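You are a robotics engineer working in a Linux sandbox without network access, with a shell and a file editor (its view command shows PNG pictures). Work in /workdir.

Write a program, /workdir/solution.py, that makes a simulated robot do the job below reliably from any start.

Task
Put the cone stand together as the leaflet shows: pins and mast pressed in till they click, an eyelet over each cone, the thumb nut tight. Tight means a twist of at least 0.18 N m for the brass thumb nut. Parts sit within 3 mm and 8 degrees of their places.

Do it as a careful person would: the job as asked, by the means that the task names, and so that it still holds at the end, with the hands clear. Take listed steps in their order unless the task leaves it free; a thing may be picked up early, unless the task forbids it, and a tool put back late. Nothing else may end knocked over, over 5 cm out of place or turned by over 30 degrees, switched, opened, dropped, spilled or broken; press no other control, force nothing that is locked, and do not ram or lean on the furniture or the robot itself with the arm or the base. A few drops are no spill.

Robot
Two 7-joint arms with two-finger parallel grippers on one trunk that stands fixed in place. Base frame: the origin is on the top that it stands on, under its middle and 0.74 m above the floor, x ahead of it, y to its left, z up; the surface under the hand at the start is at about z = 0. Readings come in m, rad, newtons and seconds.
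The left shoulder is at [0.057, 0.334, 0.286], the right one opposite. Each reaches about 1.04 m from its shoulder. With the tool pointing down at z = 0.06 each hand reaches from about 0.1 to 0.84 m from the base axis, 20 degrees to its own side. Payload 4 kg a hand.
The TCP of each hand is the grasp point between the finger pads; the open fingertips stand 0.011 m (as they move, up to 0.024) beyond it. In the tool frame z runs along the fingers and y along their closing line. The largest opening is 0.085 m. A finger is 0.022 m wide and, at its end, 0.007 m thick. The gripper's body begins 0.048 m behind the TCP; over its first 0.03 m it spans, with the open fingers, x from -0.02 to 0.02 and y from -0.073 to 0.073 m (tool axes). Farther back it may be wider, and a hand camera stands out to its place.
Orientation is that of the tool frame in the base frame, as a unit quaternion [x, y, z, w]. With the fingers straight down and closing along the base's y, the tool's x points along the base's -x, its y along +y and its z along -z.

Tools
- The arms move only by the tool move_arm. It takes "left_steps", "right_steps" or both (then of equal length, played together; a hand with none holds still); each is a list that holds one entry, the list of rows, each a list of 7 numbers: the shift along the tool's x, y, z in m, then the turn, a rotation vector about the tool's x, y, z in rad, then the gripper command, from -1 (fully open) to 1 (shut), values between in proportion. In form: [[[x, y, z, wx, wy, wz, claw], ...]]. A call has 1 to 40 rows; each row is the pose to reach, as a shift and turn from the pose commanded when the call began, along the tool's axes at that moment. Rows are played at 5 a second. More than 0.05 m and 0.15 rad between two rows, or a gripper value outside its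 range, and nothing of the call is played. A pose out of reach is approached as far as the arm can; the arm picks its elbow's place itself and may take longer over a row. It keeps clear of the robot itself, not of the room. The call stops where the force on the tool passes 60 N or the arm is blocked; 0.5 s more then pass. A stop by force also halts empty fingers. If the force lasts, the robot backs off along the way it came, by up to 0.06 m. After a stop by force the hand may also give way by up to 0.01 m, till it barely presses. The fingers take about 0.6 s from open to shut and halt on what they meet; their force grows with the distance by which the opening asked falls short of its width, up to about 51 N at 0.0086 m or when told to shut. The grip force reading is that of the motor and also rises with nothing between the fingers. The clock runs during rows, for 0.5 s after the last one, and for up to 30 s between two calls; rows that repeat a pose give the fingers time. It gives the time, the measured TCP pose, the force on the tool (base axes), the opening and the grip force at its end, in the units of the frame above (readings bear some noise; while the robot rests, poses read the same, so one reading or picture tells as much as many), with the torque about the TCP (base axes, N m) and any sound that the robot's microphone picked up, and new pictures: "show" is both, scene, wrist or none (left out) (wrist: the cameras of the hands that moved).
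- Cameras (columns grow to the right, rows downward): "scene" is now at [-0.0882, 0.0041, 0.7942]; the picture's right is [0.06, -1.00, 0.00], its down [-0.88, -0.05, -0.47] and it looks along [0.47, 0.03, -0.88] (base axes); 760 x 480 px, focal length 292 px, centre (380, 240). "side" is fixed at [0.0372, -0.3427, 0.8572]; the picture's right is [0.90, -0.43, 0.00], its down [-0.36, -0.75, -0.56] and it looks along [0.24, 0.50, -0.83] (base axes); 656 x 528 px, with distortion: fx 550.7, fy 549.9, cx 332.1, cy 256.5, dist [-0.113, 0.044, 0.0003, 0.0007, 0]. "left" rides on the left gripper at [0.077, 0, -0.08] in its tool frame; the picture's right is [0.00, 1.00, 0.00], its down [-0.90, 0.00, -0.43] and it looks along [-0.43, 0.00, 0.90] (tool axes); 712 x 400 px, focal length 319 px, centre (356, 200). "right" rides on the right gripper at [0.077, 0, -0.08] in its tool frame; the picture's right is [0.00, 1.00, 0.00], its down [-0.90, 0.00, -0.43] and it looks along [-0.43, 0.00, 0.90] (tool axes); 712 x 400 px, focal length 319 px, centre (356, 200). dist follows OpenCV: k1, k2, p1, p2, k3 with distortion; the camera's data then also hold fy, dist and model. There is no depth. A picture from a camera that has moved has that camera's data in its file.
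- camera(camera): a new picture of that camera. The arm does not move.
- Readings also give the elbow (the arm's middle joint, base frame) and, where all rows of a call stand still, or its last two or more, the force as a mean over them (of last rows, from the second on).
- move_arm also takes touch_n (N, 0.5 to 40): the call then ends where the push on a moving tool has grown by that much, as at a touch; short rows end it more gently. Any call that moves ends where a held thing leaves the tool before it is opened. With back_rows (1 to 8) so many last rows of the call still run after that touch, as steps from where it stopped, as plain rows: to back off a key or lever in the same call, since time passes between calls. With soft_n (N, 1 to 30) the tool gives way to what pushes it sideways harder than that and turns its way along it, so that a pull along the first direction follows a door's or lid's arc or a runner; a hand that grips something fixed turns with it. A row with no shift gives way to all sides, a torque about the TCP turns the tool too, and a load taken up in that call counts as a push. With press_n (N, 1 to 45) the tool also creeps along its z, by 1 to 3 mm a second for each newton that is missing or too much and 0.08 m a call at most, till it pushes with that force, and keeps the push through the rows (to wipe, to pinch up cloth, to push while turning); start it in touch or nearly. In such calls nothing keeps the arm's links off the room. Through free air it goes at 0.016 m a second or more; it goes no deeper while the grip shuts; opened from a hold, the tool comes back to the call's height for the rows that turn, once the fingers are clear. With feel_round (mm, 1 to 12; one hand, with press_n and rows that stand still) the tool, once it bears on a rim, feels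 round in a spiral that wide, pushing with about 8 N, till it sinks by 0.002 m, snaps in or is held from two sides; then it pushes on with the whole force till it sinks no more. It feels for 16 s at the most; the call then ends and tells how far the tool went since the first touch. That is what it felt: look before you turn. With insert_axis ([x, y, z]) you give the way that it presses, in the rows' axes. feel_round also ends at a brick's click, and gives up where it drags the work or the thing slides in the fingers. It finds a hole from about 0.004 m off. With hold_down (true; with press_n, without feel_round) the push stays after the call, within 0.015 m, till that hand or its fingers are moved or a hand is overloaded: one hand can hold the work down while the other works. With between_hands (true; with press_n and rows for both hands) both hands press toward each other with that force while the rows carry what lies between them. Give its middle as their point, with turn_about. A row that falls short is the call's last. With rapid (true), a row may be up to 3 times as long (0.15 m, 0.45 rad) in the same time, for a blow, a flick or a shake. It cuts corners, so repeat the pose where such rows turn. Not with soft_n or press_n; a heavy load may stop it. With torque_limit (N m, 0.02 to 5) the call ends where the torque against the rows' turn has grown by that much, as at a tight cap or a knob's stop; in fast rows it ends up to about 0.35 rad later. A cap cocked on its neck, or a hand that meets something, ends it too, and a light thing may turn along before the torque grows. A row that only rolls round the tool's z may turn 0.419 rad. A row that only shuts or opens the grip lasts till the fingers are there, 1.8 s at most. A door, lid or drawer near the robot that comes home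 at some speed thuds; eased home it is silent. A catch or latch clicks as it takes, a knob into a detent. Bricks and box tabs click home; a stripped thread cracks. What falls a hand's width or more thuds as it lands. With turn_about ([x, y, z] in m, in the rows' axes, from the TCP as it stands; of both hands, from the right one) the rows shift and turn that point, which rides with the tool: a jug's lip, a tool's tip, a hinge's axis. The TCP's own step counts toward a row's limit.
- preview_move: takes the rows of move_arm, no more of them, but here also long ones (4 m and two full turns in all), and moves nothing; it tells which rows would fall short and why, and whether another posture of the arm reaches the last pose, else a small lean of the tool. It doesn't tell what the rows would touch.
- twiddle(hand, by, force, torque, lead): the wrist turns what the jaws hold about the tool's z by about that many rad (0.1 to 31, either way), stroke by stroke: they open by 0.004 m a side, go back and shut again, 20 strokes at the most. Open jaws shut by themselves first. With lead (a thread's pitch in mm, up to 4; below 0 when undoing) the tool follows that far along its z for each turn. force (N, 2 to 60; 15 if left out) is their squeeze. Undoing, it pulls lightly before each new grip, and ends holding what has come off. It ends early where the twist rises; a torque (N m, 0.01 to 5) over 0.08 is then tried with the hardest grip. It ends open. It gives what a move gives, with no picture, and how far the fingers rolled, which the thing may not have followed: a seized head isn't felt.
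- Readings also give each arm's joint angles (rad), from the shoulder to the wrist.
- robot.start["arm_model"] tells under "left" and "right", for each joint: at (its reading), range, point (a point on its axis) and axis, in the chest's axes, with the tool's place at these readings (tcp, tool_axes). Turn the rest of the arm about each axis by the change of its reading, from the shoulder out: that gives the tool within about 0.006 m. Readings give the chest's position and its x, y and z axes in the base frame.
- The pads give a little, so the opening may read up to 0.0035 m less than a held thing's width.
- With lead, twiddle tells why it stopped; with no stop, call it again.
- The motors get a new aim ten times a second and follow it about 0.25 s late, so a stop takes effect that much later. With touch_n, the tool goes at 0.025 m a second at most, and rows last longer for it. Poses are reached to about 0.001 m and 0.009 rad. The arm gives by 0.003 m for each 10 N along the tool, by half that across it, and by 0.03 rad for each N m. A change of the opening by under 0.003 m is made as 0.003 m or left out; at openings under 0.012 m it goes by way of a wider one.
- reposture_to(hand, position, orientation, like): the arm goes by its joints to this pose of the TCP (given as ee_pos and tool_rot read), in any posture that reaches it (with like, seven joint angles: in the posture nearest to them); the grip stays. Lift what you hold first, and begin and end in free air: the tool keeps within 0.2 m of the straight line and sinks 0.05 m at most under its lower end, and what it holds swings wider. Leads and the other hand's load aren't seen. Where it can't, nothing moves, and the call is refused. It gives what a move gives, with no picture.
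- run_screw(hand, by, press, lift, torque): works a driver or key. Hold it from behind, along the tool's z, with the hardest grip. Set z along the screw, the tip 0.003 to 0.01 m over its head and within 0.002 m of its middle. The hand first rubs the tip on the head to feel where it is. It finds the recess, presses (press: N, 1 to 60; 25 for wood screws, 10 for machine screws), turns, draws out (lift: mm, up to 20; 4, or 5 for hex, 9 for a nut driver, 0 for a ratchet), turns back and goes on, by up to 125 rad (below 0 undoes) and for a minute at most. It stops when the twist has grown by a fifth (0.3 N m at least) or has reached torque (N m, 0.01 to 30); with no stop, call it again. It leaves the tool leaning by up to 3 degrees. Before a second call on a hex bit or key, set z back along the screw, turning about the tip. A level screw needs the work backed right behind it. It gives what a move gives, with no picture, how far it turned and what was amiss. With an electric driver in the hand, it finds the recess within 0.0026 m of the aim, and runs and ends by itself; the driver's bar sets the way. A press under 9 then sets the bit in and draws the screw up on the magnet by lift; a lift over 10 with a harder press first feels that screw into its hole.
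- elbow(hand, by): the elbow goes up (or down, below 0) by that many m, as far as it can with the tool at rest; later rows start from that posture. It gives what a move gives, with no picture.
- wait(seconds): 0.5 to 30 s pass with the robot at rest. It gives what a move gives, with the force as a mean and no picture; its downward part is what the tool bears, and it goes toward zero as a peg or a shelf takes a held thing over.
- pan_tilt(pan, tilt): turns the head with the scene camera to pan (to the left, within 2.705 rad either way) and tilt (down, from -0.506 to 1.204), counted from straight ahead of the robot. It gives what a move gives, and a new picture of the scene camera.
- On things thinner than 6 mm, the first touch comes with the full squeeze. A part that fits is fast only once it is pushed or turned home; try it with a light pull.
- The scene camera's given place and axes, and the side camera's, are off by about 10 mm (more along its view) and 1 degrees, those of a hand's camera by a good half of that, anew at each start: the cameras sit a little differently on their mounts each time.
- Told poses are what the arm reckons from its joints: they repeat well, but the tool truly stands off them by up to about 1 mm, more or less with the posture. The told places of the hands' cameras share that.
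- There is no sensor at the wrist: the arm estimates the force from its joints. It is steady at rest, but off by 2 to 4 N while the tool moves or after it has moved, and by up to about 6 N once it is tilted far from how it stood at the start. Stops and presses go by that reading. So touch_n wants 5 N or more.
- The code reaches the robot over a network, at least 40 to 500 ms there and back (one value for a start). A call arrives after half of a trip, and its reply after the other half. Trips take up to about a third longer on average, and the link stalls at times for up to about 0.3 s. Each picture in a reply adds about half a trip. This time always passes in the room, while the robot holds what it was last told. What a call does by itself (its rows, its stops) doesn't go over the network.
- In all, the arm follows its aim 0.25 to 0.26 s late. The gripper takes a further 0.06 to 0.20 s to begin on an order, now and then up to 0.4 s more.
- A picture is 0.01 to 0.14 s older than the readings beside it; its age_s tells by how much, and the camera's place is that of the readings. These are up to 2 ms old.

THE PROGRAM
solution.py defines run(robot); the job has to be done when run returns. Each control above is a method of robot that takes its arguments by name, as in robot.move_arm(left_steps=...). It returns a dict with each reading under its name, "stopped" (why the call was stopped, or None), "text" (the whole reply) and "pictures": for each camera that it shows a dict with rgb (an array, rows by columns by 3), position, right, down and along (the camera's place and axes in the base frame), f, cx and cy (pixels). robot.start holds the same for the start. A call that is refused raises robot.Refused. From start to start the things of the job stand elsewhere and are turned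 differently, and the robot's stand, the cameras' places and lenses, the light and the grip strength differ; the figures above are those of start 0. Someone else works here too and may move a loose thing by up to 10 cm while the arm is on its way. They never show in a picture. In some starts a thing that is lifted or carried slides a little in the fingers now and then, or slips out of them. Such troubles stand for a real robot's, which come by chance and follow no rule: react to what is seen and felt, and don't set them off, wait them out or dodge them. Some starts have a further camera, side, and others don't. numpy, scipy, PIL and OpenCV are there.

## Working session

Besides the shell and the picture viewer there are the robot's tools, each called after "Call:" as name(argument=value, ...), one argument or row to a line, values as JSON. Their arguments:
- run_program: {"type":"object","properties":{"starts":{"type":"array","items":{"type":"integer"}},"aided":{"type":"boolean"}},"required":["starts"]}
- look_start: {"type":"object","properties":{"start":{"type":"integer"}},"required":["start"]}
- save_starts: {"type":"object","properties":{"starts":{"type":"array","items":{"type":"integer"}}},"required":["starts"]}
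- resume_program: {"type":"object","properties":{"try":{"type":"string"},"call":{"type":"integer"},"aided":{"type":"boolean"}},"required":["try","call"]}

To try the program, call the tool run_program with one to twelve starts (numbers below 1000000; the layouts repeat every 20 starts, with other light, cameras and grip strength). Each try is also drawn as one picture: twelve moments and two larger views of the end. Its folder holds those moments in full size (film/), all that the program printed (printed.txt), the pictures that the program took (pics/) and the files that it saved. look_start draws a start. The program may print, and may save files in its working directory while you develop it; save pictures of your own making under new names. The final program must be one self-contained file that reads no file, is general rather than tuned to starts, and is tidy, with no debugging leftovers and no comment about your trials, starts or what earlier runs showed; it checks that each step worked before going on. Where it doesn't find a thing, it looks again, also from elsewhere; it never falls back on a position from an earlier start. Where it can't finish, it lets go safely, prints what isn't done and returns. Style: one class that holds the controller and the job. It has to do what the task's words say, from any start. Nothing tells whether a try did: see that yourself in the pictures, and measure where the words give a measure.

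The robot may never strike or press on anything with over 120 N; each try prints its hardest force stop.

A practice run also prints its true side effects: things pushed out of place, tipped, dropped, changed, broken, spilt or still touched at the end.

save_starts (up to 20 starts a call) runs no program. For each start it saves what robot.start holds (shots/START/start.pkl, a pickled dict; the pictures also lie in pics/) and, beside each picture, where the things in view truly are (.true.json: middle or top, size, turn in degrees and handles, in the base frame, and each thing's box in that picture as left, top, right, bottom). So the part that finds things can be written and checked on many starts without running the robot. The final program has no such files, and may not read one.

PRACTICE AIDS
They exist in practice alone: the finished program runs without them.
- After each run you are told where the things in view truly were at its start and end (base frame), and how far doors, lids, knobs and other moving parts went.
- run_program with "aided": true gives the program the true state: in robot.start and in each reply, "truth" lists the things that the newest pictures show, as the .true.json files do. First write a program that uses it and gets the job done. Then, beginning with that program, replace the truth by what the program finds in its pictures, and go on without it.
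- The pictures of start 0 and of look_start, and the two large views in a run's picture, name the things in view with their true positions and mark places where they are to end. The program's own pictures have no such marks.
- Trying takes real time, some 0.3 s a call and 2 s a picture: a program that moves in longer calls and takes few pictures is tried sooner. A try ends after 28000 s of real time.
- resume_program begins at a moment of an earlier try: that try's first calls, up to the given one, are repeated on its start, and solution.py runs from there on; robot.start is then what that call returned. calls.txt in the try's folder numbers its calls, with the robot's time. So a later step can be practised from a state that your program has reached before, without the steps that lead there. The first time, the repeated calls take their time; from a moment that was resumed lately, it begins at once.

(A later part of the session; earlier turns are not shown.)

```bash
cd /workdir && cat dev/d_sight.py dev/f_see.py
```

```text
# ---------------------------------------------------------------- pictures

# Ranges of brightness, redness and yellowness, as logarithms against the green table nearby.
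COLOURS = {"table": ((-0.6, 0.25), (-0.05, 0.04), (-0.045, 0.045)), "paper": ((-0.3, 1.2), (0.03, 0.25), (-0.15, 0.1)),
           "white": ((-0.05, 1.2), (0.02, 0.22), (-0.2, 0.04)), "pale": ((-0.15, 1.2), (0.02, 0.35), (-0.2, 0.2)),
           "dark": ((-2.0, -0.12), (-0.06, 0.2), (-0.3, -0.04)), "wood": ((-1.0, 0.5), (0.18, 0.55), (0.08, 0.48)),
           "red": ((-2.0, 0.3), (0.6, 2.0), (-0.35, 0.2)), "gold": ((-1.8, 1.0), (0.12, 0.6), (0.35, 2.5)),
           "steel": ((-0.7, 1.4), (-0.04, 0.2), (-0.3, 0.02)), "glint": ((0.4, 2.0), (0.0, 0.4), (0.03, 2.5))}


def against_table(rgb):
    """Each pixel's brightness, redness and yellowness, less those of the table round it."""
    red, green, blue = cv2.split(np.log(cv2.GaussianBlur(rgb, (0, 0), 0.7) + 8))
    tone = cv2.merge([0.3 * red + 0.5 * green + 0.2 * blue, red - green, green - blue])
    small = cv2.resize(tone, None, fx=0.125, fy=0.125, interpolation=cv2.INTER_AREA)
    greenness = 0.6 * small[..., 2] - small[..., 1]
    plain = (small[..., 0] > np.percentile(small[..., 0], 75) - 0.9) & (small[..., 2] < np.median(small[..., 2]) + 0.25)
    table = np.median(small[plain & (np.abs(greenness - np.percentile(greenness[plain], 85)) < 0.03)], 0)
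    overall = table
    for spread in (10, 5):
        weight = np.clip(1.5 - 0.6 * norm((small - table) / np.float32([0.45, 0.04, 0.045])), 0, 1)
        weight *= np.abs(greenness - 0.6 * overall[2] + overall[1]) < 0.07
        table = ((cv2.GaussianBlur(small * weight[..., None], (0, 0), spread) + 0.02 * table)
                 / (cv2.GaussianBlur(weight, (0, 0), spread)[..., None] + 0.02))
    return tone - cv2.resize(table, tone.shape[1::-1])


def make_view(picture):
    """A picture with its camera. `free` is 1 where nothing of the robot stands before the scene, `weight` where edges count fully."""
    rgb = np.float32(picture["rgb"])
    told = np.eye(4)
    told[:3, :3] = Rotation.from_matrix(np.column_stack([picture[axis] for axis in ("right", "down", "along")])).as_matrix()
    told[:3, 3] = picture["position"]
    relative, likeness = against_table(rgb), {}
    for colour, ranges in COLOURS.items():
        low, high = np.float32(ranges).T
        inside = np.minimum(relative - low, high - relative) / np.float32([0.2, 0.05, 0.05])
        likeness[colour] = np.clip(inside + 0.5, 0, 1).prod(2)
    likeness["brass"] = np.maximum(likeness["gold"], likeness["glint"])
    likeness["steel"] *= np.clip(relative @ np.float32([0, 25, -15]) - 1.1, 0, 1)
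    tone = cv2.GaussianBlur(rgb, (0, 0), 0.6) @ np.float32([[0.3, 1.2, 0], [0.5, -1.2, 0.7], [0.2, 0, -0.7]])
    ones = np.ones(rgb.shape[:2], np.float32)
    return Rec(tone=tone, brightness=relative[..., 0], likeness=likeness, told=told, pose=told, f=picture["f"], size=np.array(rgb.shape[1::-1]),
               centre=np.array([picture["cx"], picture["cy"]]) - 0.5, free=ones, weight=ones)


def project(view, points):
    local = (np.asarray(points) - view.pose[:3, 3]) @ view.pose[:3, :3]
    return view.centre + view.f * local[..., :2] / np.maximum(local[..., 2:], 1e-3)


def sample(image, pixels, outside=0.0):
    spots = np.asarray(pixels, np.float32).clip(-1000, 3000)
    rows = np.resize(spots, (-(-spots.size // 2048), 1024, 2))
    out = cv2.remap(image, rows, None, cv2.INTER_LINEAR, borderMode=cv2.BORDER_CONSTANT, borderValue=outside)
    return out.reshape((-1,) + image.shape[2:])[:spots.size // 2].reshape(spots.shape[:-1] + image.shape[2:])


def covered(view, solids, margin):
    """Which pixels these convex sets of points cover, with so many pixels round them."""
    mask = np.zeros(view.free.shape, np.uint8)
    for points in solids:
        points = points[(points - view.pose[:3, 3]) @ view.pose[:3, 2] > 0.01]
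        if len(points) > 2:
            hull = cv2.convexHull(project(view, points).round().astype(np.int32))
            cv2.fillConvexPoly(mask, hull, 1)
            cv2.polylines(mask, [hull], True, 1, 2 * margin)
    return mask > 0


def screened(view, solids, margin):
    return changed(view, free=view.free * ~covered(view, solids, margin))


def body_solids(body, pose):
    return [carry(pose, solid.corners) for solid in body.solids]


def steel_apart(view, base, leaflet):
    """The view, in which the white base and the leaflet at these poses no longer pass for steel."""
    steel, on_base = view.likeness["steel"].copy(), covered(view, body_solids(BASE, base), 1)
    if on_base.any():
        shade = view.brightness[on_base]
        steel[on_base] *= np.clip(np.abs(shade - np.median(shade)) / 0.12 - 0.7, 0, 1)
    steel[covered(view, body_solids(LEAFLET, leaflet), 15)] *= 0.2
    return changed(view, likeness={**view.likeness, "steel": steel})


def finger_solids(opening):
    """The corners of the fingers' pads and links, in the tool's frame."""
    outlines = ((12, [(0, 0), (8, 0), (0, -38), (12, -38)]), (17, [(4, -20), (13, -18), (42, -52), (42, -75), (2, -75)]))
    return [np.array([(x * MM, side * (opening / 2 + y * MM), tip_depth(opening) + z * MM) for x in (-wide, wide) for y, z in outline])
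            for wide, outline in outlines for side in (1, -1)]


def ball_solids(spheres):
    return list(spheres[:, None, :3] + spheres[:, None, 3:] * unit(np.indices((3, 3, 3)).reshape(3, -1).T - 1.0))


# ---------------------------------------------------------------- finding a body by its colours

def marks_at(body, pose):
    return body.lying if abs(pose[2, 2]) < 0.5 and body.lying else body.marks


def colour_scores(views, body, poses):
    """How well the body's marks agree with the pictures at each of these poses, from 0 to 1."""
    scores = np.ones((len(views), len(poses)))
    for group in marks_at(body, poses[0]):
        points = group.points @ poses[:, :3, :3].swapaxes(1, 2) + poses[:, None, :3, 3]
        for view, row in zip(views, scores):
            pixels = project(view, points)
            agrees, free = sample(view.likeness[group.colour], pixels), sample(view.free, pixels)
            agrees = free * agrees + 0.4 * (1 - free) if group.shown else 1 - free * agrees - 0.15 * (1 - free)
            row *= agrees.mean(1) ** (1 if group.shown else 2)
    return scores.mean(0)


def best_poses(views, body, rest, yaws, places, count):
    """Of the body in this rest pose, at these yaws and places, the poses that its marks favour, well apart."""
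    first = marks_at(body, rest)[0]
    middle, signs = first.points.mean(0), 0
    for view in views:
        size = 2 * int(0.4 * norm(first.points - middle).max() * view.f / max(view.pose[2, 3], 0.1)) + 3
        nearby = cv2.blur(view.likeness[first.colour] * view.free, (size, size))
        signs += sample(nearby, project(view, places + carry(rest, middle) * UP)) > 0.1
    places = places[signs > 0.4 * len(views)]
    if len(places) == 0:
        return []
    poses = np.repeat([frame(turn=(0, 0, yaw)) @ shifted(rest, carry(rest, middle) * [-1, -1, 0]) for yaw in yaws], len(places), 0)
    poses[:, :3, 3] += np.tile(places, (len(yaws), 1))
    scores = np.concatenate([colour_scores(views, body, some) for some in np.array_split(poses, 1 + len(poses) // 20000)])
    centres, best = poses[:, :3, :3] @ middle + poses[:, :3, 3], []
    while len(best) < count and scores.max() > 0.06:
        i = scores.argmax()
        best.append(poses[i])
        scores[(norm(centres - centres[i]) < 0.6 * body.radius) & (norm(poses[:, :3, 2] - poses[i, :3, 2]) < 0.7)] = 0
    return best


# ---------------------------------------------------------------- measuring a body by its edges

def match_edges(view, body, pose, reach):
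    """For each of the body's edge samples that is in sight, the picture's edge within `reach` pixels across it."""
    eye, edges = carry(inverse(pose), view.pose[:3, 3]), body.main_edges if reach > 3 else body.edges
    first, second = [((eye - edges[:, :3]) * edges[:, i:i + 3]).sum(1) > 0 for i in (6, 9)]
    edges = edges[np.where(edges[:, 13] > 0, first | second, first != second)]
    edges = edges[~hidden(edges[:, :3], eye, body)]
    pixels = project(view, carry(pose, edges[:, :3]))
    seen = (sample(view.free, pixels) > 0.99) & (np.abs(pixels - view.size / 2) < view.size / 2 - reach - 4).all(1)
    share, edges, pixels = seen.mean(), edges[seen], pixels[seen]
    if len(edges) < 6:
        return None
    along = unit(project(view, carry(pose, edges[:, :3] + 0.2 * MM * edges[:, 3:6])) - pixels)
    across = along[:, ::-1] * [1, -1]
    steps = np.arange(-reach - 1.5, reach + 1.6, 0.5)
    line = pixels[:, None] + steps[:, None] * across[:, None]
    profile = sum(sample(view.tone, line + side * along[:, None]) for side in (-1, 0, 1)) / 3
    slope = norm(profile[:, 4:] - profile[:, :-4])
    before, here, after, steps = slope[:, :-2], slope[:, 1:-1], slope[:, 2:], steps[3:-3]
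    contrast = sample(view.weight, line[:, 3:-3]) * here / (12 + np.maximum(profile[:, 5:-1, 0], profile[:, 1:-5, 0]))
    peaks = (here >= before) & (here > after)
    rows, best = np.arange(len(edges)), (peaks * np.sqrt(contrast) * np.exp(-0.5 * (steps / reach) ** 2)).argmax(1)
    a, b, c = before[rows, best], here[rows, best], after[rows, best]
    offset = steps[best] + np.clip(0.25 * (a - c) / np.minimum(a - 2 * b + c, -1e-6), -0.25, 0.25)
    strength = peaks[rows, best] * np.clip((contrast[rows, best] - 0.03) / 0.09, 0, 1)
    return Rec(points=edges[:, :3], across=across, offset=offset, strength=strength, trust=edges[:, 12], share=share)


def played_down(view, body, pose):
    """The view, in which the body's main edges count for little."""
    weight, match = view.weight.copy(), match_edges(view, changed(body, edges=body.main_edges), pose, 1.5)
    if match is not None:
        pixels = project(view, carry(pose, match.points)) + (match.offset * match.strength)[:, None] * match.across
        strokes = pixels[:, None] + match.across[:, None, ::-1] * [(-2, 2), (2, -2)]
        cv2.polylines(weight, np.int32(np.round(4 * strokes)), False, 0.04, 2, shift=2)
    return changed(view, weight=weight)


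def fit_edges(views, body, pose, doubt, mount_doubt, reaches):
    """Shifts and turns the body, and the camera on its mount, till the body's edges lie on the pictures'.

    The doubts tell how far each may be off: along and about the base's axes, and the camera's own.
    Gives the pose, the mount's change, the share of edges in sight and the share of these that match.
    """
    scale, change, start = np.r_[doubt, mount_doubt], np.zeros(12), pose
    result = Rec(pose=pose, mount=np.eye(4), share=0.0, support=0.0)
    for reach in reaches:
        normal, pull, matched, wanted, shares = np.eye(12), -change, 0.0, 1e-9, [0.0]
        for view in views:
            view = changed(view, pose=view.pose @ result.mount)
            match = match_edges(view, body, result.pose, reach)
            if match is not None:
                points = carry(result.pose, match.points)
                local = (points - view.pose[:3, 3]) @ view.pose[:3, :3]
                by_local = view.f / local[:, 2:] * np.c_[match.across, -(match.across * local[:, :2]).sum(1) / local[:, 2]]
                by_point = by_local @ view.pose[:3, :3].T
                slope = scale * np.c_[by_point, np.cross(points - result.pose[:3, 3], by_point), -by_local, np.cross(by_local, local)]
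                weight = match.trust * match.strength / (1 + (match.offset / max(0.5, reach / 3)) ** 2)
                noise = 0.5 + (reach / 3) ** 2
                normal += slope.T @ (slope * weight[:, None]) / noise
                pull = pull + slope.T @ (weight * match.offset) / noise
                matched += (match.trust * match.strength * np.exp(-0.5 * (match.offset / 0.9) ** 2)).sum()
                wanted += match.trust.sum()
                shares.append(match.share)
        change = change + np.linalg.solve(normal, pull)
        step = scale * change
        pose = frame(turn=step[3:6]) @ start
        pose[:3, 3] = start[:3, 3] + step[:3]
        result = Rec(pose=pose, mount=frame(step[6:9], step[9:]), share=max(shares), support=matched / wanted)
    return result


def fit_on_table(view, body, guess, slack):
    """Fits a body that rests on the table, from a guess that is about `slack` off, and scores the fit."""
    reach, fits = np.clip(view.f * slack / norm(guess[:3, 3] - view.pose[:3, 3]), 2.5, 14), []
    for x, y in ((0, 0), (1, 1), (-1, -1), (1, -1), (-1, 1)):
        fit = fit_edges([view], body, shifted(guess, (x * slack, y * slack, 0)), [0.01, 0.01, 0, 0, 0, 0.15], view.doubt,
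                        [reach, reach, reach / 2 + 2, 3.5, 3, 2, 1.5, 1.5])
        fit.view = changed(view, pose=view.pose @ fit.mount)
        fit.colour = colour_scores([fit.view], body, fit.pose[None])[0]
        fits.append(changed(fit, score=fit.support * fit.colour))
        if fit.support > 0.6 or fits[0].colour < 0.2:
            break
    return max(fits, key=lambda fit: fit.support * fit.colour ** 0.3)


def fit_anyhow(views, body, guess, slack, expected):
    """Fits a fallen body to pictures: in the guessed rest pose, and tipped or raised if that suits several of them better."""
    edges = body.edges[(body.edges[:, 2] > 0) | (lean(guess) > 0.1)]
    body, fits = changed(body, edges=edges, main_edges=edges), []
    reach = np.clip(views[0].f * slack / norm(guess[:3, 3] - views[0].pose[:3, 3]), 2.5, 12)
    for rise, tip in ((0, 0), (0.01, 0.2))[:len(views)]:
        fit = fit_edges(views, body, guess, [0.01, 0.01, rise, tip, tip, 0.3], views[0].doubt,
                        [reach, reach, reach, reach / 2 + 2, reach / 2 + 1, 3.5, 3, 2, 1.5])
        fit.level = levelled(fit.pose) if body.lying and abs(fit.pose[2, 2]) < 0.9 else fit.pose
        fit.colour = colour_scores([changed(view, pose=view.pose @ fit.mount) for view in views], body, fit.level[None])[0]
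        lowest = carry(fit.pose, body.corners)[:, 2].min()
        fit.score = (fit.support + 0.04 * (abs(lowest) < 0.01 * MM)) * fit.colour ** 0.3 * (fit.share > 0.3 and lowest > -4 * MM)
        fit.score -= 0.3 * norm((carry(fit.pose, body.middle) - expected)[:2])
        fits.append(fit)
    return max(fits, key=lambda fit: fit.score)


def polished(views, body, fit, expected):
    """A doubtful fit, bettered where starting from a little beside it, and rolled, does so."""
    chance = np.random.default_rng(0)
    for _ in range(25):
        if fit.score > 0.7:
            break
        jolt = frame(body.middle + chance.normal(0, 2.5 * MM, 3), chance.normal(0, [3 * MM / body.radius] * 2 + [0.5]))
        fit = max(fit, fit_anyhow(views, body, fit.pose @ jolt @ frame(-body.middle), 4 * MM, expected), key=lambda fit: fit.score)
    return fit

    # ------------------------------------------------------------ seeing

    def view_of(self, camera, picture):
        """A picture, screened where the robot itself stands in it."""
        view = make_view(picture)
        view.camera, view.pose = camera, view.told @ self.mounts.get(camera, np.eye(4))
        view.doubt = np.repeat([0.3 * MM, 0.001] if camera in self.mounts else [8 * MM, 0.015], 3)
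        solids = [solid.corners for solid in HEAD_POST.solids[:3]]
        for hand in HANDS:
            opening = self.state[hand + "_width"]
            spheres = arm_balls(self.arms[hand], self.joints(hand)[None], hand_balls(opening))[0]
            solids += ball_solids(spheres[:LINK_BALLS - 3] if hand == camera else spheres)
            solids += [carry(self.tool(hand), corners) for corners in finger_solids(opening)]
        view = screened(view, solids, 1 if camera in self.mounts else 4 if camera == "scene" else 10)
        if camera == "scene" and self.head_error is not None:
            view.pose = shifted(view.pose, self.head_error)
        return view

    def look(self, camera):
        return self.view_of(camera, self.call("camera", camera=camera)["pictures"][camera])

    def body_of(self, name):
        """A thing with all that rides on it. The pins in the block tell which way round it lies."""
        riders = {rider: moved(PARTS[rider].body, self.things[rider].pose) for rider in self.riders(name)}
        body = joined(PARTS[name].body, riders.values())
        if name == "block":
            body.marks = body.marks + [riders[rider].marks[0] for rider in riders if rider != "mast"]
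        return body

    def past_loads(self, view):
        """The view, screened where the hands hold something."""
        return screened(view, [solid for hand in HANDS for name in self.riders(hand)
                               for solid in body_solids(PARTS[name].body, self.place_of(name))], 3)

    def open_places(self, name, step, around, radius, bodies, shun_decoys):
        """Places on the table, near a point, that none of these bodies takes up."""
        places = np.stack(np.meshgrid(np.arange(-0.15, 0.8, step), np.arange(-0.85, 0.7, step), [0]), -1).reshape(-1, 3)
        places = places[norm(places[:, :2] - around[:2]) < radius]
        for place in [place for decoy, place in self.decoys if decoy == name and shun_decoys]:
            places = places[norm(places[:, :2] - place[:2]) > 0.02]
        for body, pose in bodies:
            places = places[gap_to_body(low_points(places), body, pose) > 2 * MM]
        return places

    def locate(self, name, view, radius):
        """The best fit of a thing in the picture, within `radius` of where it was last; None without a good one."""
        part, thing, body, view = PARTS[name], self.things[name], self.body_of(name), self.past_loads(view)
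        fits = []
        if not thing.lost:
            fit = fit_on_table(view, body, thing.pose, (5 if view.camera in self.mounts else 9) * MM)
            if fit.support > 0.55 and fit.colour > 0.15 and fit.share > 0.12:
                if fit.support > 0.7:
                    return fit
                fits.append(changed(fit, score=fit.score + 0.1))
        last = next((pose for pose in (thing.pose, self.things["base"].pose) if pose is not None), frame((0.25, 0, 0)))
        if name not in self.fallen:
            step = np.clip(body.radius / 14, 4 * MM, 0.014)
            span = np.pi / 2 if thing.pose is not None else np.pi / part.sides
            yaws = [0] if part.sides == ROUND else heading(last) + np.arange(-span, span, 1.3 * step / body.radius)
            others = self.standing((name, *self.riders(name))) + self.walls()[:name != "leaflet"]
            places = self.open_places(name, step, last[:3, 3], radius, others, view.camera == "scene")
            for guess in best_poses([view], body, np.eye(4), yaws, places, 4):
                fit = fit_on_table(view, body, guess, 1.5 * step)
                if fit.support > 0.55 and fit.score > 0.33 and fit.share > 0.3:
                    fits.append(fit)
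        return max(fits, key=lambda fit: fit.score - 0.6 * norm(fit.pose[:2, 3] - last[:2, 3]), default=None)

    def locate_fallen(self, name, views, radius):
        """The best fit in these pictures of a part that may lie any way up, on the table, the base or the block."""
        part, last = STEPS[name], self.middle_of(name)
        hiding = [solid for thing in self.standing((name, "base", "block", "leaflet")) for solid in body_solids(*thing)]
        views = [steel_apart(screened(view, hiding, 2), self.place_of("base"), self.place_of("leaflet")) for view in views]
        step = np.clip(part.body.radius / 14, 4 * MM, 6 * MM)
        floors = [self.open_places(name, step, last, radius, self.walls(), len(views) == 1)]
        for carrier, heights in FLOORS.items():
            over = gap_to_body(low_points(floors[0]), PARTS[carrier].body, self.place_of(carrier)) < 5 * MM
            floors += [floors[0][over] + height * MM * UP for height in heights[:len(views)]]
        guesses = [] if self.things[name].lost else [self.place_of(name)]
        for degrees in part.leans:
            sides = part.sides if degrees % 180 == 0 else 1
            yaws = [0] if sides == ROUND else np.arange(0, 2 * np.pi / sides, min(1.3 * step / part.body.radius, 0.4))
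            guesses += best_poses(views, part.body, resting(part.body, degrees), yaws, np.vstack(floors), 7)
        fits = sorted((fit_anyhow(views, part.body, guess, 1.5 * step, last) for guess in guesses), key=lambda fit: -fit.score)
        if len(views) > 1:
            fits = [polished(views, part.body, fit, last) for fit in fits[:3]]
        return max(fits, key=lambda fit: fit.score, default=Rec(score=0.0))

    def sight(self, name, view, radius):
        """Keeps a thing's place if it shows near the last one. The first that a hand sees tells how far off the head's camera is."""
        thing, fit = self.things[name], self.locate(name, view, radius)
        if fit is None:
            return None
        if view.camera in HANDS and self.head_error is None and not thing.lost and name != "leaflet":
            self.head_error = fit.pose[:3, 3] - thing.pose[:3, 3]
            for other in self.things.values():
                if other.on is None and not other.lost:
                    other.pose = shifted(other.pose, self.head_error)
        self.things[name] = Rec(on=None, pose=fit.pose, lost=False, seen_by=view.camera)
        return fit

    def spot(self, name, view):
        """Measures a thing, or its carrier, that a hand's picture should show; gives the fit, or None if it doesn't show."""
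        name = self.things[name].on or name
        thing, fit = self.things[name], self.sight(name, view, 0.16)
        if fit is None and name not in self.fallen:
            thing.lost = True
            if thing.seen_by == "scene":
                self.decoys.append((name, thing.pose[:3, 3]))
        self.refresh(view, name)
        return fit

    def refresh(self, view, but=None):
        """Measures anew whatever stands in plain view of a hand."""
        for name, thing in self.things.items():
            if name != but and thing.on is None and not thing.lost:
                pixels = project(view, carry(thing.pose, PARTS[name].body.edges[:, :3]))
                if sample(view.free, pixels).mean() > (0.2 if name == "leaflet" else 0.7):
                    self.sight(name, view, 0.05 if name == "leaflet" else 0.13)

    def measure_table(self, view):
        """Finds how far the table is seen to reach on the leaflet's right; it reaches past the right arm."""
        along = np.arange(0.25, 1.0, 0.01)
        points = np.stack(np.meshgrid(along, np.arange(-0.4, 0.05, 0.01), [0], indexing="ij"), -1)[:, :, 0]
        pixels = project(view, carry(self.place_of("leaflet"), points))
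        seen = (sample(view.likeness["table"] * view.free, pixels) > 0.5).sum(1) > 5
        arm = arm_balls(self.arms["right"], self.joints("right")[None], hand_balls(0))[0]
        self.table_end = along[seen].max(initial=carry(inverse(self.place_of("leaflet")), arm[:, :3])[:, 0].max() + 0.12)

    def adjust_mount(self, hand, fits):
        """Finds the seat of the hand's camera that makes these fits of the base agree."""
        seen = [project(fit.view, carry(fit.pose, BASE.corners)) for fit in fits]

        def guess(values):
            return ([changed(fit.view, pose=fit.view.told @ frame(values[:3], values[3:6])) for fit in fits],
                    fits[-1].pose @ upright((*values[6:8], 0), values[8]))

        def errors(values):
            views, base = guess(values)
            misses = [project(view, carry(base, BASE.corners)) - pixels for view, pixels in zip(views, seen)]
            return np.r_[np.ravel(misses) / 8, values[:6] / views[0].doubt]

        views, base = guess(least_squares(errors, np.zeros(9)).x)
        fit = fit_edges(views, self.body_of("base"), base, [0.01, 0.01, 0, 0, 0, 0.1], views[0].doubt, [5, 3.5, 3, 2, 1.5, 1.5])
        if fit.support < 0.55:
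            raise RuntimeError(f"the {hand} hand's views of the base don't agree")
        self.mounts[hand] = inverse(views[0].told) @ views[0].pose @ fit.mount
        self.things["base"].pose = fit.pose

    def measure_load(self, name, view):
        """Measures how the part sits in the fingers, where it may have slid or swung; tells whether it shows."""
        thing = self.things[name]
        tool, pads = self.tool(thing.on), frame((0, 0, tip_depth(thing.width) - 0.01))
        plain, view = [changed(each, pose=inverse(tool) @ view.pose)
                       for each in (view, played_down(view, self.body_of("base"), self.place_of("base")))]
        body, fits = moved(PARTS[name].body, thing.pose), []
        trials = [(0, 0.4 * MM, 0.005, 0.05), (0, 3 * MM, 0.05, 0.0), (0.05, 3 * MM, 0.05, -0.03), (-0.05, 3 * MM, 0.05, -0.03)]
        for swing, shift, turn, merit in trials + [(swing, 3 * MM, 0.1, -0.08) for swing in (0.2, -0.2, 0.45, -0.45, 0.7, -0.7)]:
            if swing and max(fit.score for fit in fits) > 0.72:
                break
            for slide in np.arange(-4, 29, 4) * MM:
                guess = shifted(pads @ frame(turn=(0, swing, 0)) @ inverse(pads), -slide * tool[2, :3])
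                fit = fit_edges([view], body, guess, [shift, 0.3 * MM, 2 * MM, 0.004, turn, 0.004], view.doubt, [9, 7, 5, 3, 2, 1.5, 1.5])
                fits.append(changed(fit, score=fit.support + merit - 3 * norm(fit.pose[:3, 3])))
        best = max(fits, key=lambda fit: fit.score)
        shows = fit_edges([changed(plain, pose=plain.pose @ best.mount)], body, best.pose, np.zeros(6), np.zeros(6), [1.5]).support > 0.45
        if shows:
            thing.pose = best.pose @ thing.pose
        return shows

    def measure_seated(self, name, view):
        """The fit of a part on its way into its place on the base, at the height where it shows best."""
        part, seat = STEPS[name], self.seat_of(name)
        socket = [changed(moved(BASE, inverse(part.seat)), edges=BASE.edges[:0])] if name == "mast" else []
        fits = [fit_edges([view], joined(part.body, socket), shifted(seat, rise * UP), [0.5 * MM, 0.5 * MM, 3 * MM, 0.01, 0.01, 0.05],
                          view.doubt, [6, 4, 3, 2, 1.5, 1.5]) for rise in np.arange(0, 21, 4) * MM]
        best = max(fits, key=lambda fit: fit.support - 3 * fit.pose[2, 3])
        colour = colour_scores([view], changed(part.body, marks=part.body.marks[:1]), best.pose[None])[0]
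        return changed(best, support=best.support * min(colour / 0.4, 1))
```

```bash
cd /workdir && cat dev/e_motion.py dev/f_look.py
```

```text
class ConeStandJob:
    """Drives the robot and puts the cone stand together.

    `things` holds where each thing is: its pose on a carrier (the base, the block or a hand) or,
    without one, in the robot's base frame. A step that goes wrong raises RuntimeError.
    """

    def __init__(self, robot):
        self.robot = robot
        self.state = dict(robot.start)
        self.arms = {hand: make_arm(robot.start, hand) for hand in HANDS}
        self.claw = {hand: -1.0 for hand in HANDS}
        self.aims = {}
        self.mounts = {}
        self.things = {name: Rec(on=None, pose=None, lost=True) for name in SOUGHT}
        self.things.update({name: Rec(on="block", pose=pose, lost=False) for name, pose in IN_BLOCK.items()})
        self.head_error = None
        self.table_end = 1.0
        self.fallen = set()
        self.decoys = []
        self.shunned = []
        self.doubts = set()
        self.busy = None

    # ------------------------------------------------------------ the robot's controls

    def call(self, control, **arguments):
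        try:
            reply = getattr(self.robot, control)(**arguments)
        except self.robot.Refused as refusal:
            raise RuntimeError(f"{control} was refused: {refusal}") from refusal
        self.state.update(reply)
        return reply

    def tool(self, hand):
        return frame(self.state[hand + "_ee_pos"], Rotation.from_quat(self.state[hand + "_tool_rot"]).as_rotvec())

    def joints(self, hand):
        return np.array(self.state[hand + "_joint angles"])

    def play(self, hand, rows, **options):
        steps = [[[float(value) for value in (*row, self.claw[hand])] for row in rows]]
        return self.call("move_arm", **{hand + "_steps": steps}, **options)

    def set_fingers(self, hand, opening):
        claw = float(np.clip(1 - 2 * opening / FULL_OPENING, -1, 1))
        if claw != self.claw[hand]:
            self.claw[hand] = claw
            self.play(hand, np.zeros((2, 6)))

    def glide(self, hand, goal, step=0.02, **options):
        """Moves the tool straight to a pose. Rows count from the last aim, where that is known."""
        change = inverse(self.aims.pop(hand, self.tool(hand))) @ goal
        way = np.r_[change[:3, 3], turn_of(change)]
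        count = int(np.clip(np.ceil(max(norm(way[:3]) / step, norm(way[3:]) / 0.08)), 1, 39))
        reply = self.play(hand, np.minimum(np.arange(1, count + 2) / count, 1)[:, None] * way, **options)
        if not reply["stopped"] and distance(self.tool(hand), goal) < 1.5 * MM:
            self.aims[hand] = goal
        self.check_load(hand)
        return reply

    def reach(self, hand, goal):
        """Moves straight through free air, and makes sure that the tool got there."""
        for _ in range(3):
            if hand in self.aims and distance(self.aims[hand], goal) < 0.2 * MM:
                return
            if self.glide(hand, goal)["stopped"]:
                break
        if distance(self.tool(hand), goal) > 3 * MM:
            self.shunned.append((hand, goal))
            raise RuntimeError(f"the {hand} hand fell short of its aim")

    def lower(self, hand, goal):
        """Goes down to a pose slowly, and stops at a touch."""
        before = self.state[hand + "_contact_force"][2]
        for _ in range(3):
            reply = self.glide(hand, goal, 4 * MM, touch_n=10)
            if not reply["stopped"] or reply[hand + "_contact_force"][2] > before + 5:
                return

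    def rise(self, hand, height):
        self.glide(hand, shifted(self.tool(hand), height * UP), 0.01)

    def press(self, hand, force, rows=np.zeros((8, 6)), **options):
        """Pushes straight down with that force; tells whether a click was heard."""
        self.aims.pop(hand, None)
        down = [float(value) for value in -self.tool(hand)[2, :3]]
        reply = self.play(hand, rows, press_n=force, insert_axis=down, **options)
        self.check_load(hand)
        return clicked(reply)

    # ------------------------------------------------------------ where things are

    def place_of(self, name):
        if name in HANDS:
            return self.tool(name)
        thing = self.things[name]
        return thing.pose if thing.on is None else self.place_of(thing.on) @ thing.pose

    def middle_of(self, name):
        return carry(self.place_of(name), PARTS[name].body.middle)

    def seat_of(self, name):
        return self.place_of("base") @ STEPS[name].seat

    def begun(self, name):
        """Whether the part is so far in or on its counterpart that it stays there."""
        place, seat = self.place_of(name), self.seat_of(name)
        return norm((place - seat)[:2, 3]) < 3 * MM and lean(place) < 0.15 and seat[2, 3] - 0.01 < place[2, 3] < STEPS[name].inside

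    def riders(self, carrier):
        return [name for name, thing in self.things.items() if thing.on == carrier]

    def standing(self, without=()):
        """The body and pose of each thing whose place is known and that no hand holds."""
        return [(PARTS[name].body, self.place_of(name)) for name, thing in self.things.items()
                if name not in without and thing.on not in HANDS and not self.things[thing.on or name].lost]

    def walls(self):
        """The wall behind the leaflet, and the room beyond the table's right end."""
        leaflet = self.things["leaflet"]
        return [] if leaflet.lost else [(WALL, leaflet.pose), (SIDE_WALL, leaflet.pose @ frame((self.table_end, 0, 0)))]

    def obstacles(self, without=()):
        return [(HEAD_POST, np.eye(4)), *self.walls(), *self.standing(("leaflet", *without))]

    def lose(self, name):
        """From now on the part may lie anywhere and any way up."""
        self.things[name] = Rec(on=None, pose=self.place_of(name), lost=True)
        self.fallen.add(name)

    def check_load(self, hand):
        for name in self.riders(hand):
            if self.state[hand + "_width"] < 0.6 * self.things[name].width:
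                self.lose(name)
                raise RuntimeError(f"the {name} slipped out of the fingers")

    def tool_balls(self, hand, opening=None):
        """Spheres round a hand and what it holds, in the tool's frame."""
        spheres = [hand_balls(self.state[hand + "_width"] if opening is None else opening)]
        for name in self.riders(hand):
            points = carry(self.things[name].pose, PARTS[name].body.edges[::8, :3])
            spheres.append(np.c_[points, np.full(len(points), 2 * MM)])
        return np.vstack(spheres)

    def gaps(self, hand, joints, riders, without=()):
        """For postures (n, 7), the gap to each thing in the room, to the robot and to the table."""
        spheres = arm_balls(self.arms[hand], joints, riders)
        other = other_hand(hand)
        if other in without:
            idle = arm_balls(self.arms[other], np.zeros((1, 7)), riders)[:, :INNER_BALLS + 3]
        else:
            idle = arm_balls(self.arms[other], self.joints(other)[None], self.tool_balls(other))
        return np.column_stack([*[gap_to_body(spheres, *body) for body in self.obstacles(without)],
                                gap_between(spheres, idle) - 0.01,
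                                gap_between(spheres[:, LINK_BALLS:], spheres[:, :INNER_BALLS]),
                                gap_to_table(spheres[:, INNER_BALLS:])])

    # ------------------------------------------------------------ choosing postures and ways

    def stance(self, hand, poses, riders, without=(), lifts=(0,), costs=0.0):
        """Of these tool poses, the one that leaves most room on the way straight down to it, and the cost of each."""
        arm, count = self.arms[hand], (len(SWIVELS), len(poses), len(lifts))
        goals = np.array([shifted(pose, lift * UP) for pose in poses for lift in lifts] * len(SWIVELS))
        joints, possible = solve(arm, goals, np.repeat(SWIVELS, len(poses) * len(lifts)))
        joints, usable = joints.reshape(*count, 7), possible.reshape(count).all(2)
        usable &= np.ptp(joints, axis=2).max(2) < 1.5
        usable &= [not any(h == hand and distance(pose, bad) < 0.03 + max(lifts) and distance(pose, bad, level=True) < 0.03
                           for h, bad in self.shunned) for pose in poses]
        if not usable.any():
            return Rec(cost=np.inf, each=np.full(len(poses), np.inf))
        gaps = self.gaps(hand, joints[usable].reshape(-1, 7), riders, without)
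        gaps = gaps.reshape(usable.sum(), len(lifts), -1).min(1)
        cost = np.full(count[:2], np.inf)
        cost[usable] = np.where(gaps.min(1) > MM, 3 * (np.clip(1 - gaps / 0.03, 0, 1) ** 2).sum(1), np.inf)
        cost += (costs + 0.5 * np.abs(SWIVELS)[:, None] + 0.08 * np.abs(joints[:, :, 0] - self.joints(hand)).max(2)
                 + np.clip(np.abs(joints[:, :, 0, 6]) - 2.3, 0, 1) + 3 * np.clip(-0.2 - joints[..., 1].min(2), 0, 1)
                 + 4 * np.clip(1.0 - joints[..., 3].min(2), 0, 1) + 6 * np.clip(0.35 - np.abs(joints[..., 5]).min(2), 0, 1))
        swivel, best = np.unravel_index(cost.argmin(), cost.shape)
        return Rec(cost=cost.min(), each=cost.min(0), hand=hand, index=best, pose=poses[best], swivel=SWIVELS[swivel],
                   joints=joints[swivel, best])

    def room_on_way(self, hand, first, last):
        """The least gap on each of these ways by the joints."""
        ways = first[:, None] + np.linspace(0, 1, 20)[:, None] * (last - first)[:, None]
        return self.gaps(hand, ways.reshape(-1, 7), self.tool_balls(hand)).reshape(len(ways), -1).min(1)

    def route(self, hand, goal, swivel):
        """A free way to a pose, as low as is safe: how far to rise first, and the postures to pass."""
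        arm, now, lifts = self.arms[hand], self.joints(hand), np.array([0, 0.03, 0.06, 0.1, 0.14, 0.19])
        first, can_rise = solve(arm, np.array([shifted(self.tool(hand), lift * UP) for lift in lifts]), now[2], now)
        last, can_end = solve(arm, np.array([shifted(goal, lift * UP) for lift in lifts]), swivel)
        first[0], can_rise[0] = now, True
        up, down = np.nonzero(can_rise[:, None] & can_end)
        if len(up) == 0:
            return None
        room = self.room_on_way(hand, first[up], last[down])
        best = np.argmin(lifts[up] + lifts[down] + 30 * np.clip(0.035 - room, 0, 1))
        way = Rec(rise=lifts[up[best]], drop=lifts[down[best]], postures=[last[down[best]]], room=room[best])
        if way.room < 0.025:
            ends = [np.flatnonzero(possible) for possible in (can_rise, can_end)]
            up, down = [end[np.argmax(np.minimum(self.gaps(hand, joints[end], self.tool_balls(hand)).min(1), 0.04))]
                        for end, joints in zip(ends, (first, last))]
            detours = (first[up] + last[down]) / 2 + np.array(
                [(swing, pitch, 0, bend, 0, -pitch - bend, roll * (last[down, 6] - first[up, 6]))
                 for swing in (0, 0.35, -0.35, 0.7, -0.7) for pitch, bend in ((0, 0), (-0.2, 0), (-0.3, 0.3), (0.15, -0.5))
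                 for roll in (0, 0.5, -0.5)])
            detours = detours[(np.abs(detours) < arm.limits[:, 1] - 0.05).all(1) & (detours[:, 1] > -0.35)]
            if len(detours):
                room = np.minimum(self.room_on_way(hand, first[up] + 0 * detours, detours),
                                  self.room_on_way(hand, detours, last[down] + 0 * detours))
                best = np.argmax(np.minimum(room, 0.035))
                if room[best] > way.room + 5 * MM:
                    way = Rec(rise=lifts[up], drop=lifts[down], postures=[detours[best], last[down]], room=room[best])
        return way if way.room > 4 * MM else None

    def travel(self, hand, goal, swivel, opening=None):
        """Goes to a pose: straight up, across by the joints, and straight down. Fingers narrow before, and widen after."""
        if opening is not None and opening < self.state[hand + "_width"]:
            self.set_fingers(hand, opening)
        way = self.route(hand, goal, swivel)
        if way is None:
            self.shunned.append((hand, goal))
            raise RuntimeError(f"the {hand} hand has no free way")
        if way.rise:
            self.reach(hand, shifted(self.tool(hand), way.rise * UP))
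        for posture in way.postures:
            before = self.joints(hand)
            if not self.take_posture(hand, posture):
                self.shunned.append((hand, goal))
                self.take_posture(hand, before)
                raise RuntimeError(f"the {hand} arm didn't get through")
        self.reach(hand, goal)
        if opening is not None:
            self.set_fingers(hand, opening)

    def take_posture(self, hand, posture, halvings=3):
        """Goes to a posture by the joints, in shorter legs where the whole way is refused; tells whether it got there."""
        pose = unfold(self.arms[hand], posture[None])[2][0]
        self.aims.pop(hand, None)
        try:
            reply = self.call("reposture_to", hand=hand, position=pose[:3, 3].tolist(), like=posture.tolist(),
                              orientation=Rotation.from_matrix(pose[:3, :3]).as_quat().tolist())
        except RuntimeError:
            legs = ((self.joints(hand) + posture) / 2, posture)
            return halvings > 0 and all(self.take_posture(hand, leg, halvings - 1) for leg in legs)
        if distance(self.tool(hand), pose) < 1.5 * MM:
            self.aims[hand] = pose
        self.check_load(hand)
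        return not reply["stopped"]

    def make_room(self, hand, postures):
        """Takes the other arm out of the way of these postures, and of the way to them."""
        other, now, self.busy = other_hand(hand), self.joints(hand), hand
        ways = np.vstack([np.linspace(now, posture, 5) for posture in postures])
        needed = arm_balls(self.arms[hand], ways, hand_balls(FULL_OPENING)[::3]).reshape(1, -1, 4)
        arm, riders = self.arms[other], self.tool_balls(other)
        if gap_between(arm_balls(arm, self.joints(other)[None], riders)[:, INNER_BALLS:], needed)[0] > 0.09:
            return
        shoulder = arm.points[0]
        poses = np.array([upright((shoulder[0] + x, shoulder[1] + y, z), yaw) @ TOOL_DOWN
                          for x, y in RESTING_PLACES[other] for z in (0.34, 0.42) for yaw in np.arange(6) * np.pi / 3])
        room = gap_between(arm_balls(arm, solve(arm, poses, 0)[0], riders)[:, INNER_BALLS:], needed)
        for _ in range(3):
            rest = self.stance(other, poses, riders, costs=20 * np.clip(0.16 - room, 0, 1))
            with suppress(RuntimeError):
                if rest.cost < np.inf and distance(rest.pose, self.tool(other)) > 0.02:
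                    self.travel(other, rest.pose, rest.swivel)
                return

    # ------------------------------------------------------------ looking for things

    def survey(self):
        """Finds every thing in the pictures of the start, and looks round for those that they miss."""
        views = {camera: self.view_of(camera, self.robot.start["pictures"][camera]) for camera in ("scene", *HANDS)}
        for name in SOUGHT:
            self.sight(name, views["scene"], 0.7)
        self.find("leaflet")
        self.measure_table(views["scene"])
        for hand in HANDS:
            self.refresh(views[hand])
        for name in SOUGHT:
            self.find(name)

    def look_from(self, hands, poses, costs):
        """A hand's picture from the best of these tool poses; None if there is no getting there."""
        loads = {hand: self.riders(hand) for hand in HANDS}
        plan = cheapest(self.stance(hand, poses, self.tool_balls(hand) if loads[hand] else hand_balls(FULL_OPENING),
                                    (other_hand(hand),), costs=costs + 3 * (hand not in self.mounts))
                        for hand in hands if not loads[other_hand(hand)])
        if plan.cost == np.inf:
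            return None
        try:
            self.make_room(plan.hand, plan.joints)
            self.travel(plan.hand, plan.pose, plan.swivel, None if loads[plan.hand] else FULL_OPENING)
        except RuntimeError as trouble:
            if self.riders(plan.hand) != loads[plan.hand]:
                raise
            print(f"Can't look from there: {trouble}.")
            return None
        return self.look(plan.hand)

    def views_round(self, place, heights):
        """One hand's pictures of a place from different sides, with the tool at these heights or a little over."""
        hands, sides = HANDS, []
        options = np.array(list(product((0, 0.05, 0.1), (0.05, -0.02, 0.12), YAWS)))
        for height in heights:
            poses = np.array([upright((*place[:2], height + more), yaw) @ TOOL_DOWN @ frame((back, 0, 0)) for more, back, yaw in options])
            costs = 15 * options[:, 0] + 20 * np.abs(options[:, 1] - 0.05)
            view = self.look_from(hands, poses, costs + sum(3 * np.clip(poses[:, :3, 0] @ side + 0.3, 0, 2) for side in sides))
            if view is not None:
                hands = [view.camera]
                sides.append(self.tool(view.camera)[:3, 0])
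                yield view

    def lookouts(self, last):
        """Pictures from elsewhere: the head's and the hands' from above, those nearest to a thing's last pose first."""
        if self.things["leaflet"].lost:
            pan, tilt = self.state["head pan, tilt"]
            for turn, nod in ((0, -0.3), (-0.5, -0.1), (0.5, -0.1), (0, 0)):
                yield self.view_of("scene", self.call("pan_tilt", pan=pan + turn, tilt=tilt + nod)["pictures"]["scene"])
            return
        places = carry(self.place_of("leaflet"), [(x, y, 0) for x in (0, 0.2, -0.2, 0.36, -0.36) for y in (-0.24, -0.42)])
        if last is not None:
            yield from self.views_round(last[:3, 3], (0.28, 0.28))
            places = sorted(places, key=lambda place: norm(place - last[:3, 3]))
        for place in places:
            yield self.look("scene")
            yield from self.views_round(place, (0.28,))

    def find(self, name):
        """Makes sure that the place of the thing, or of its carrier, is known."""
        name = self.things[name].on or name
        last = self.things[name].pose
        if not self.things[name].lost:
            return
        if name in self.fallen and norm((last - self.seat_of(name))[:2, 3]) < 0.04 and self.seen_in_place(name):
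            return
        for least in (0.45, 0.4, 0.33):
            if any(self.search(name, view, least) for view in self.lookouts(last)):
                return
            self.decoys = []
            if name in STEPS and last is not None:
                self.fallen.add(name)
        raise LookupError(f"the {name} isn't to be seen")

    def search(self, name, view, least):
        """Looks for a lost thing all over a picture; tells whether it was found."""
        if name not in self.fallen:
            return self.sight(name, view, 0.7) is not None
        fit = self.locate_fallen(name, [view], 0.7)
        return fit.score > least - 0.15 and self.inspect(name, fit.pose, least)

    def inspect(self, name, guess, least=0.45):
        """Measures from three sides how a part lies that should be near this pose; tells whether it is there."""
        last, self.things[name] = self.things[name], Rec(on=None, pose=guess, lost=False)
        place, heights = self.middle_of(name), (0.3, 0.28, 0.28) if name == "mast" else (0.18, 0.13, 0.13)
        views = list(self.views_round(place, heights))
        while views and views[0].camera not in self.mounts:
            self.calibrate(views[0].camera)
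            views = list(self.views_round(place, heights))
        fit = self.locate_fallen(name, views, 0.1) if len(views) > 1 else Rec(score=0.0)
        if fit.score < least:
            self.things[name] = changed(last, lost=True)
            self.decoys.append((name, place))
            return False
        self.things[name] = Rec(on=None, pose=fit.level, lost=False)
        return True

    def seen_in_place(self, name, least=0.5):
        """Looks from up to three sides whether the part is in or on its counterpart, and how far up it stands."""
        part, last, fits = STEPS[name], self.things[name], []
        self.things[name] = Rec(on="base", pose=part.seat, lost=False)
        height = part.entry + part.top + 0.04
        for view in chain([self.look(self.busy)], self.views_round(self.seat_of(name)[:3, 3], (height, height))):
            self.sight("base", view, 0.1)
            fits.append(self.measure_seated(name, view))
            if fits[-1].support > 0.6 and fits[-1].pose[2, 3] < part.seat[2, 3] + 2.5 * MM:
                fits = fits[-1:]
                break
        best = max(fits, key=lambda fit: fit.support)
        if best.support > least:
            self.things[name].pose = shifted(part.seat, max(best.pose[2, 3] - part.seat[2, 3], 0) * UP)
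        else:
            self.things[name] = last
            self.lose(name)
        return best.support > least

    def calibrate(self, hand):
        """Learns how the hand's camera really sits, from views of the base all round."""
        for more in (0, 0.04, 0.08, 0.02):
            fits = []
            rolls = np.array([2.3, 0.8, -0.8, -2.3]) * (1 if self.joints(hand)[6] > 0 else -1)
            for roll, wanted, aside in zip(rolls, (0.25, 0.13, 0.21, 0.13), (0, 0.03, -0.04, -0.02)):
                self.find("base")
                poses = np.array([upright((*self.place_of("base")[:2, 3], height), yaw) @ TOOL_DOWN @ frame((more / 2, aside, 0))
                                  for height in (0.13, 0.17, 0.21, 0.25) for yaw in np.arange(18) * np.pi / 9])
                costs = np.abs(solve(self.arms[hand], poses, 0)[0][:, 6] - roll) + 10 * np.abs(poses[:, 2, 3] - wanted - more)
                view = self.look_from([hand], poses, costs)
                fits.append(view and self.spot("base", view))
                if fits[-1] is None or distance(fits[0].pose, fits[-1].pose) > 0.035:
                    break
            else:
                return self.adjust_mount(hand, fits)
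        raise RuntimeError(f"the {hand} hand gets no good views of the base")
```

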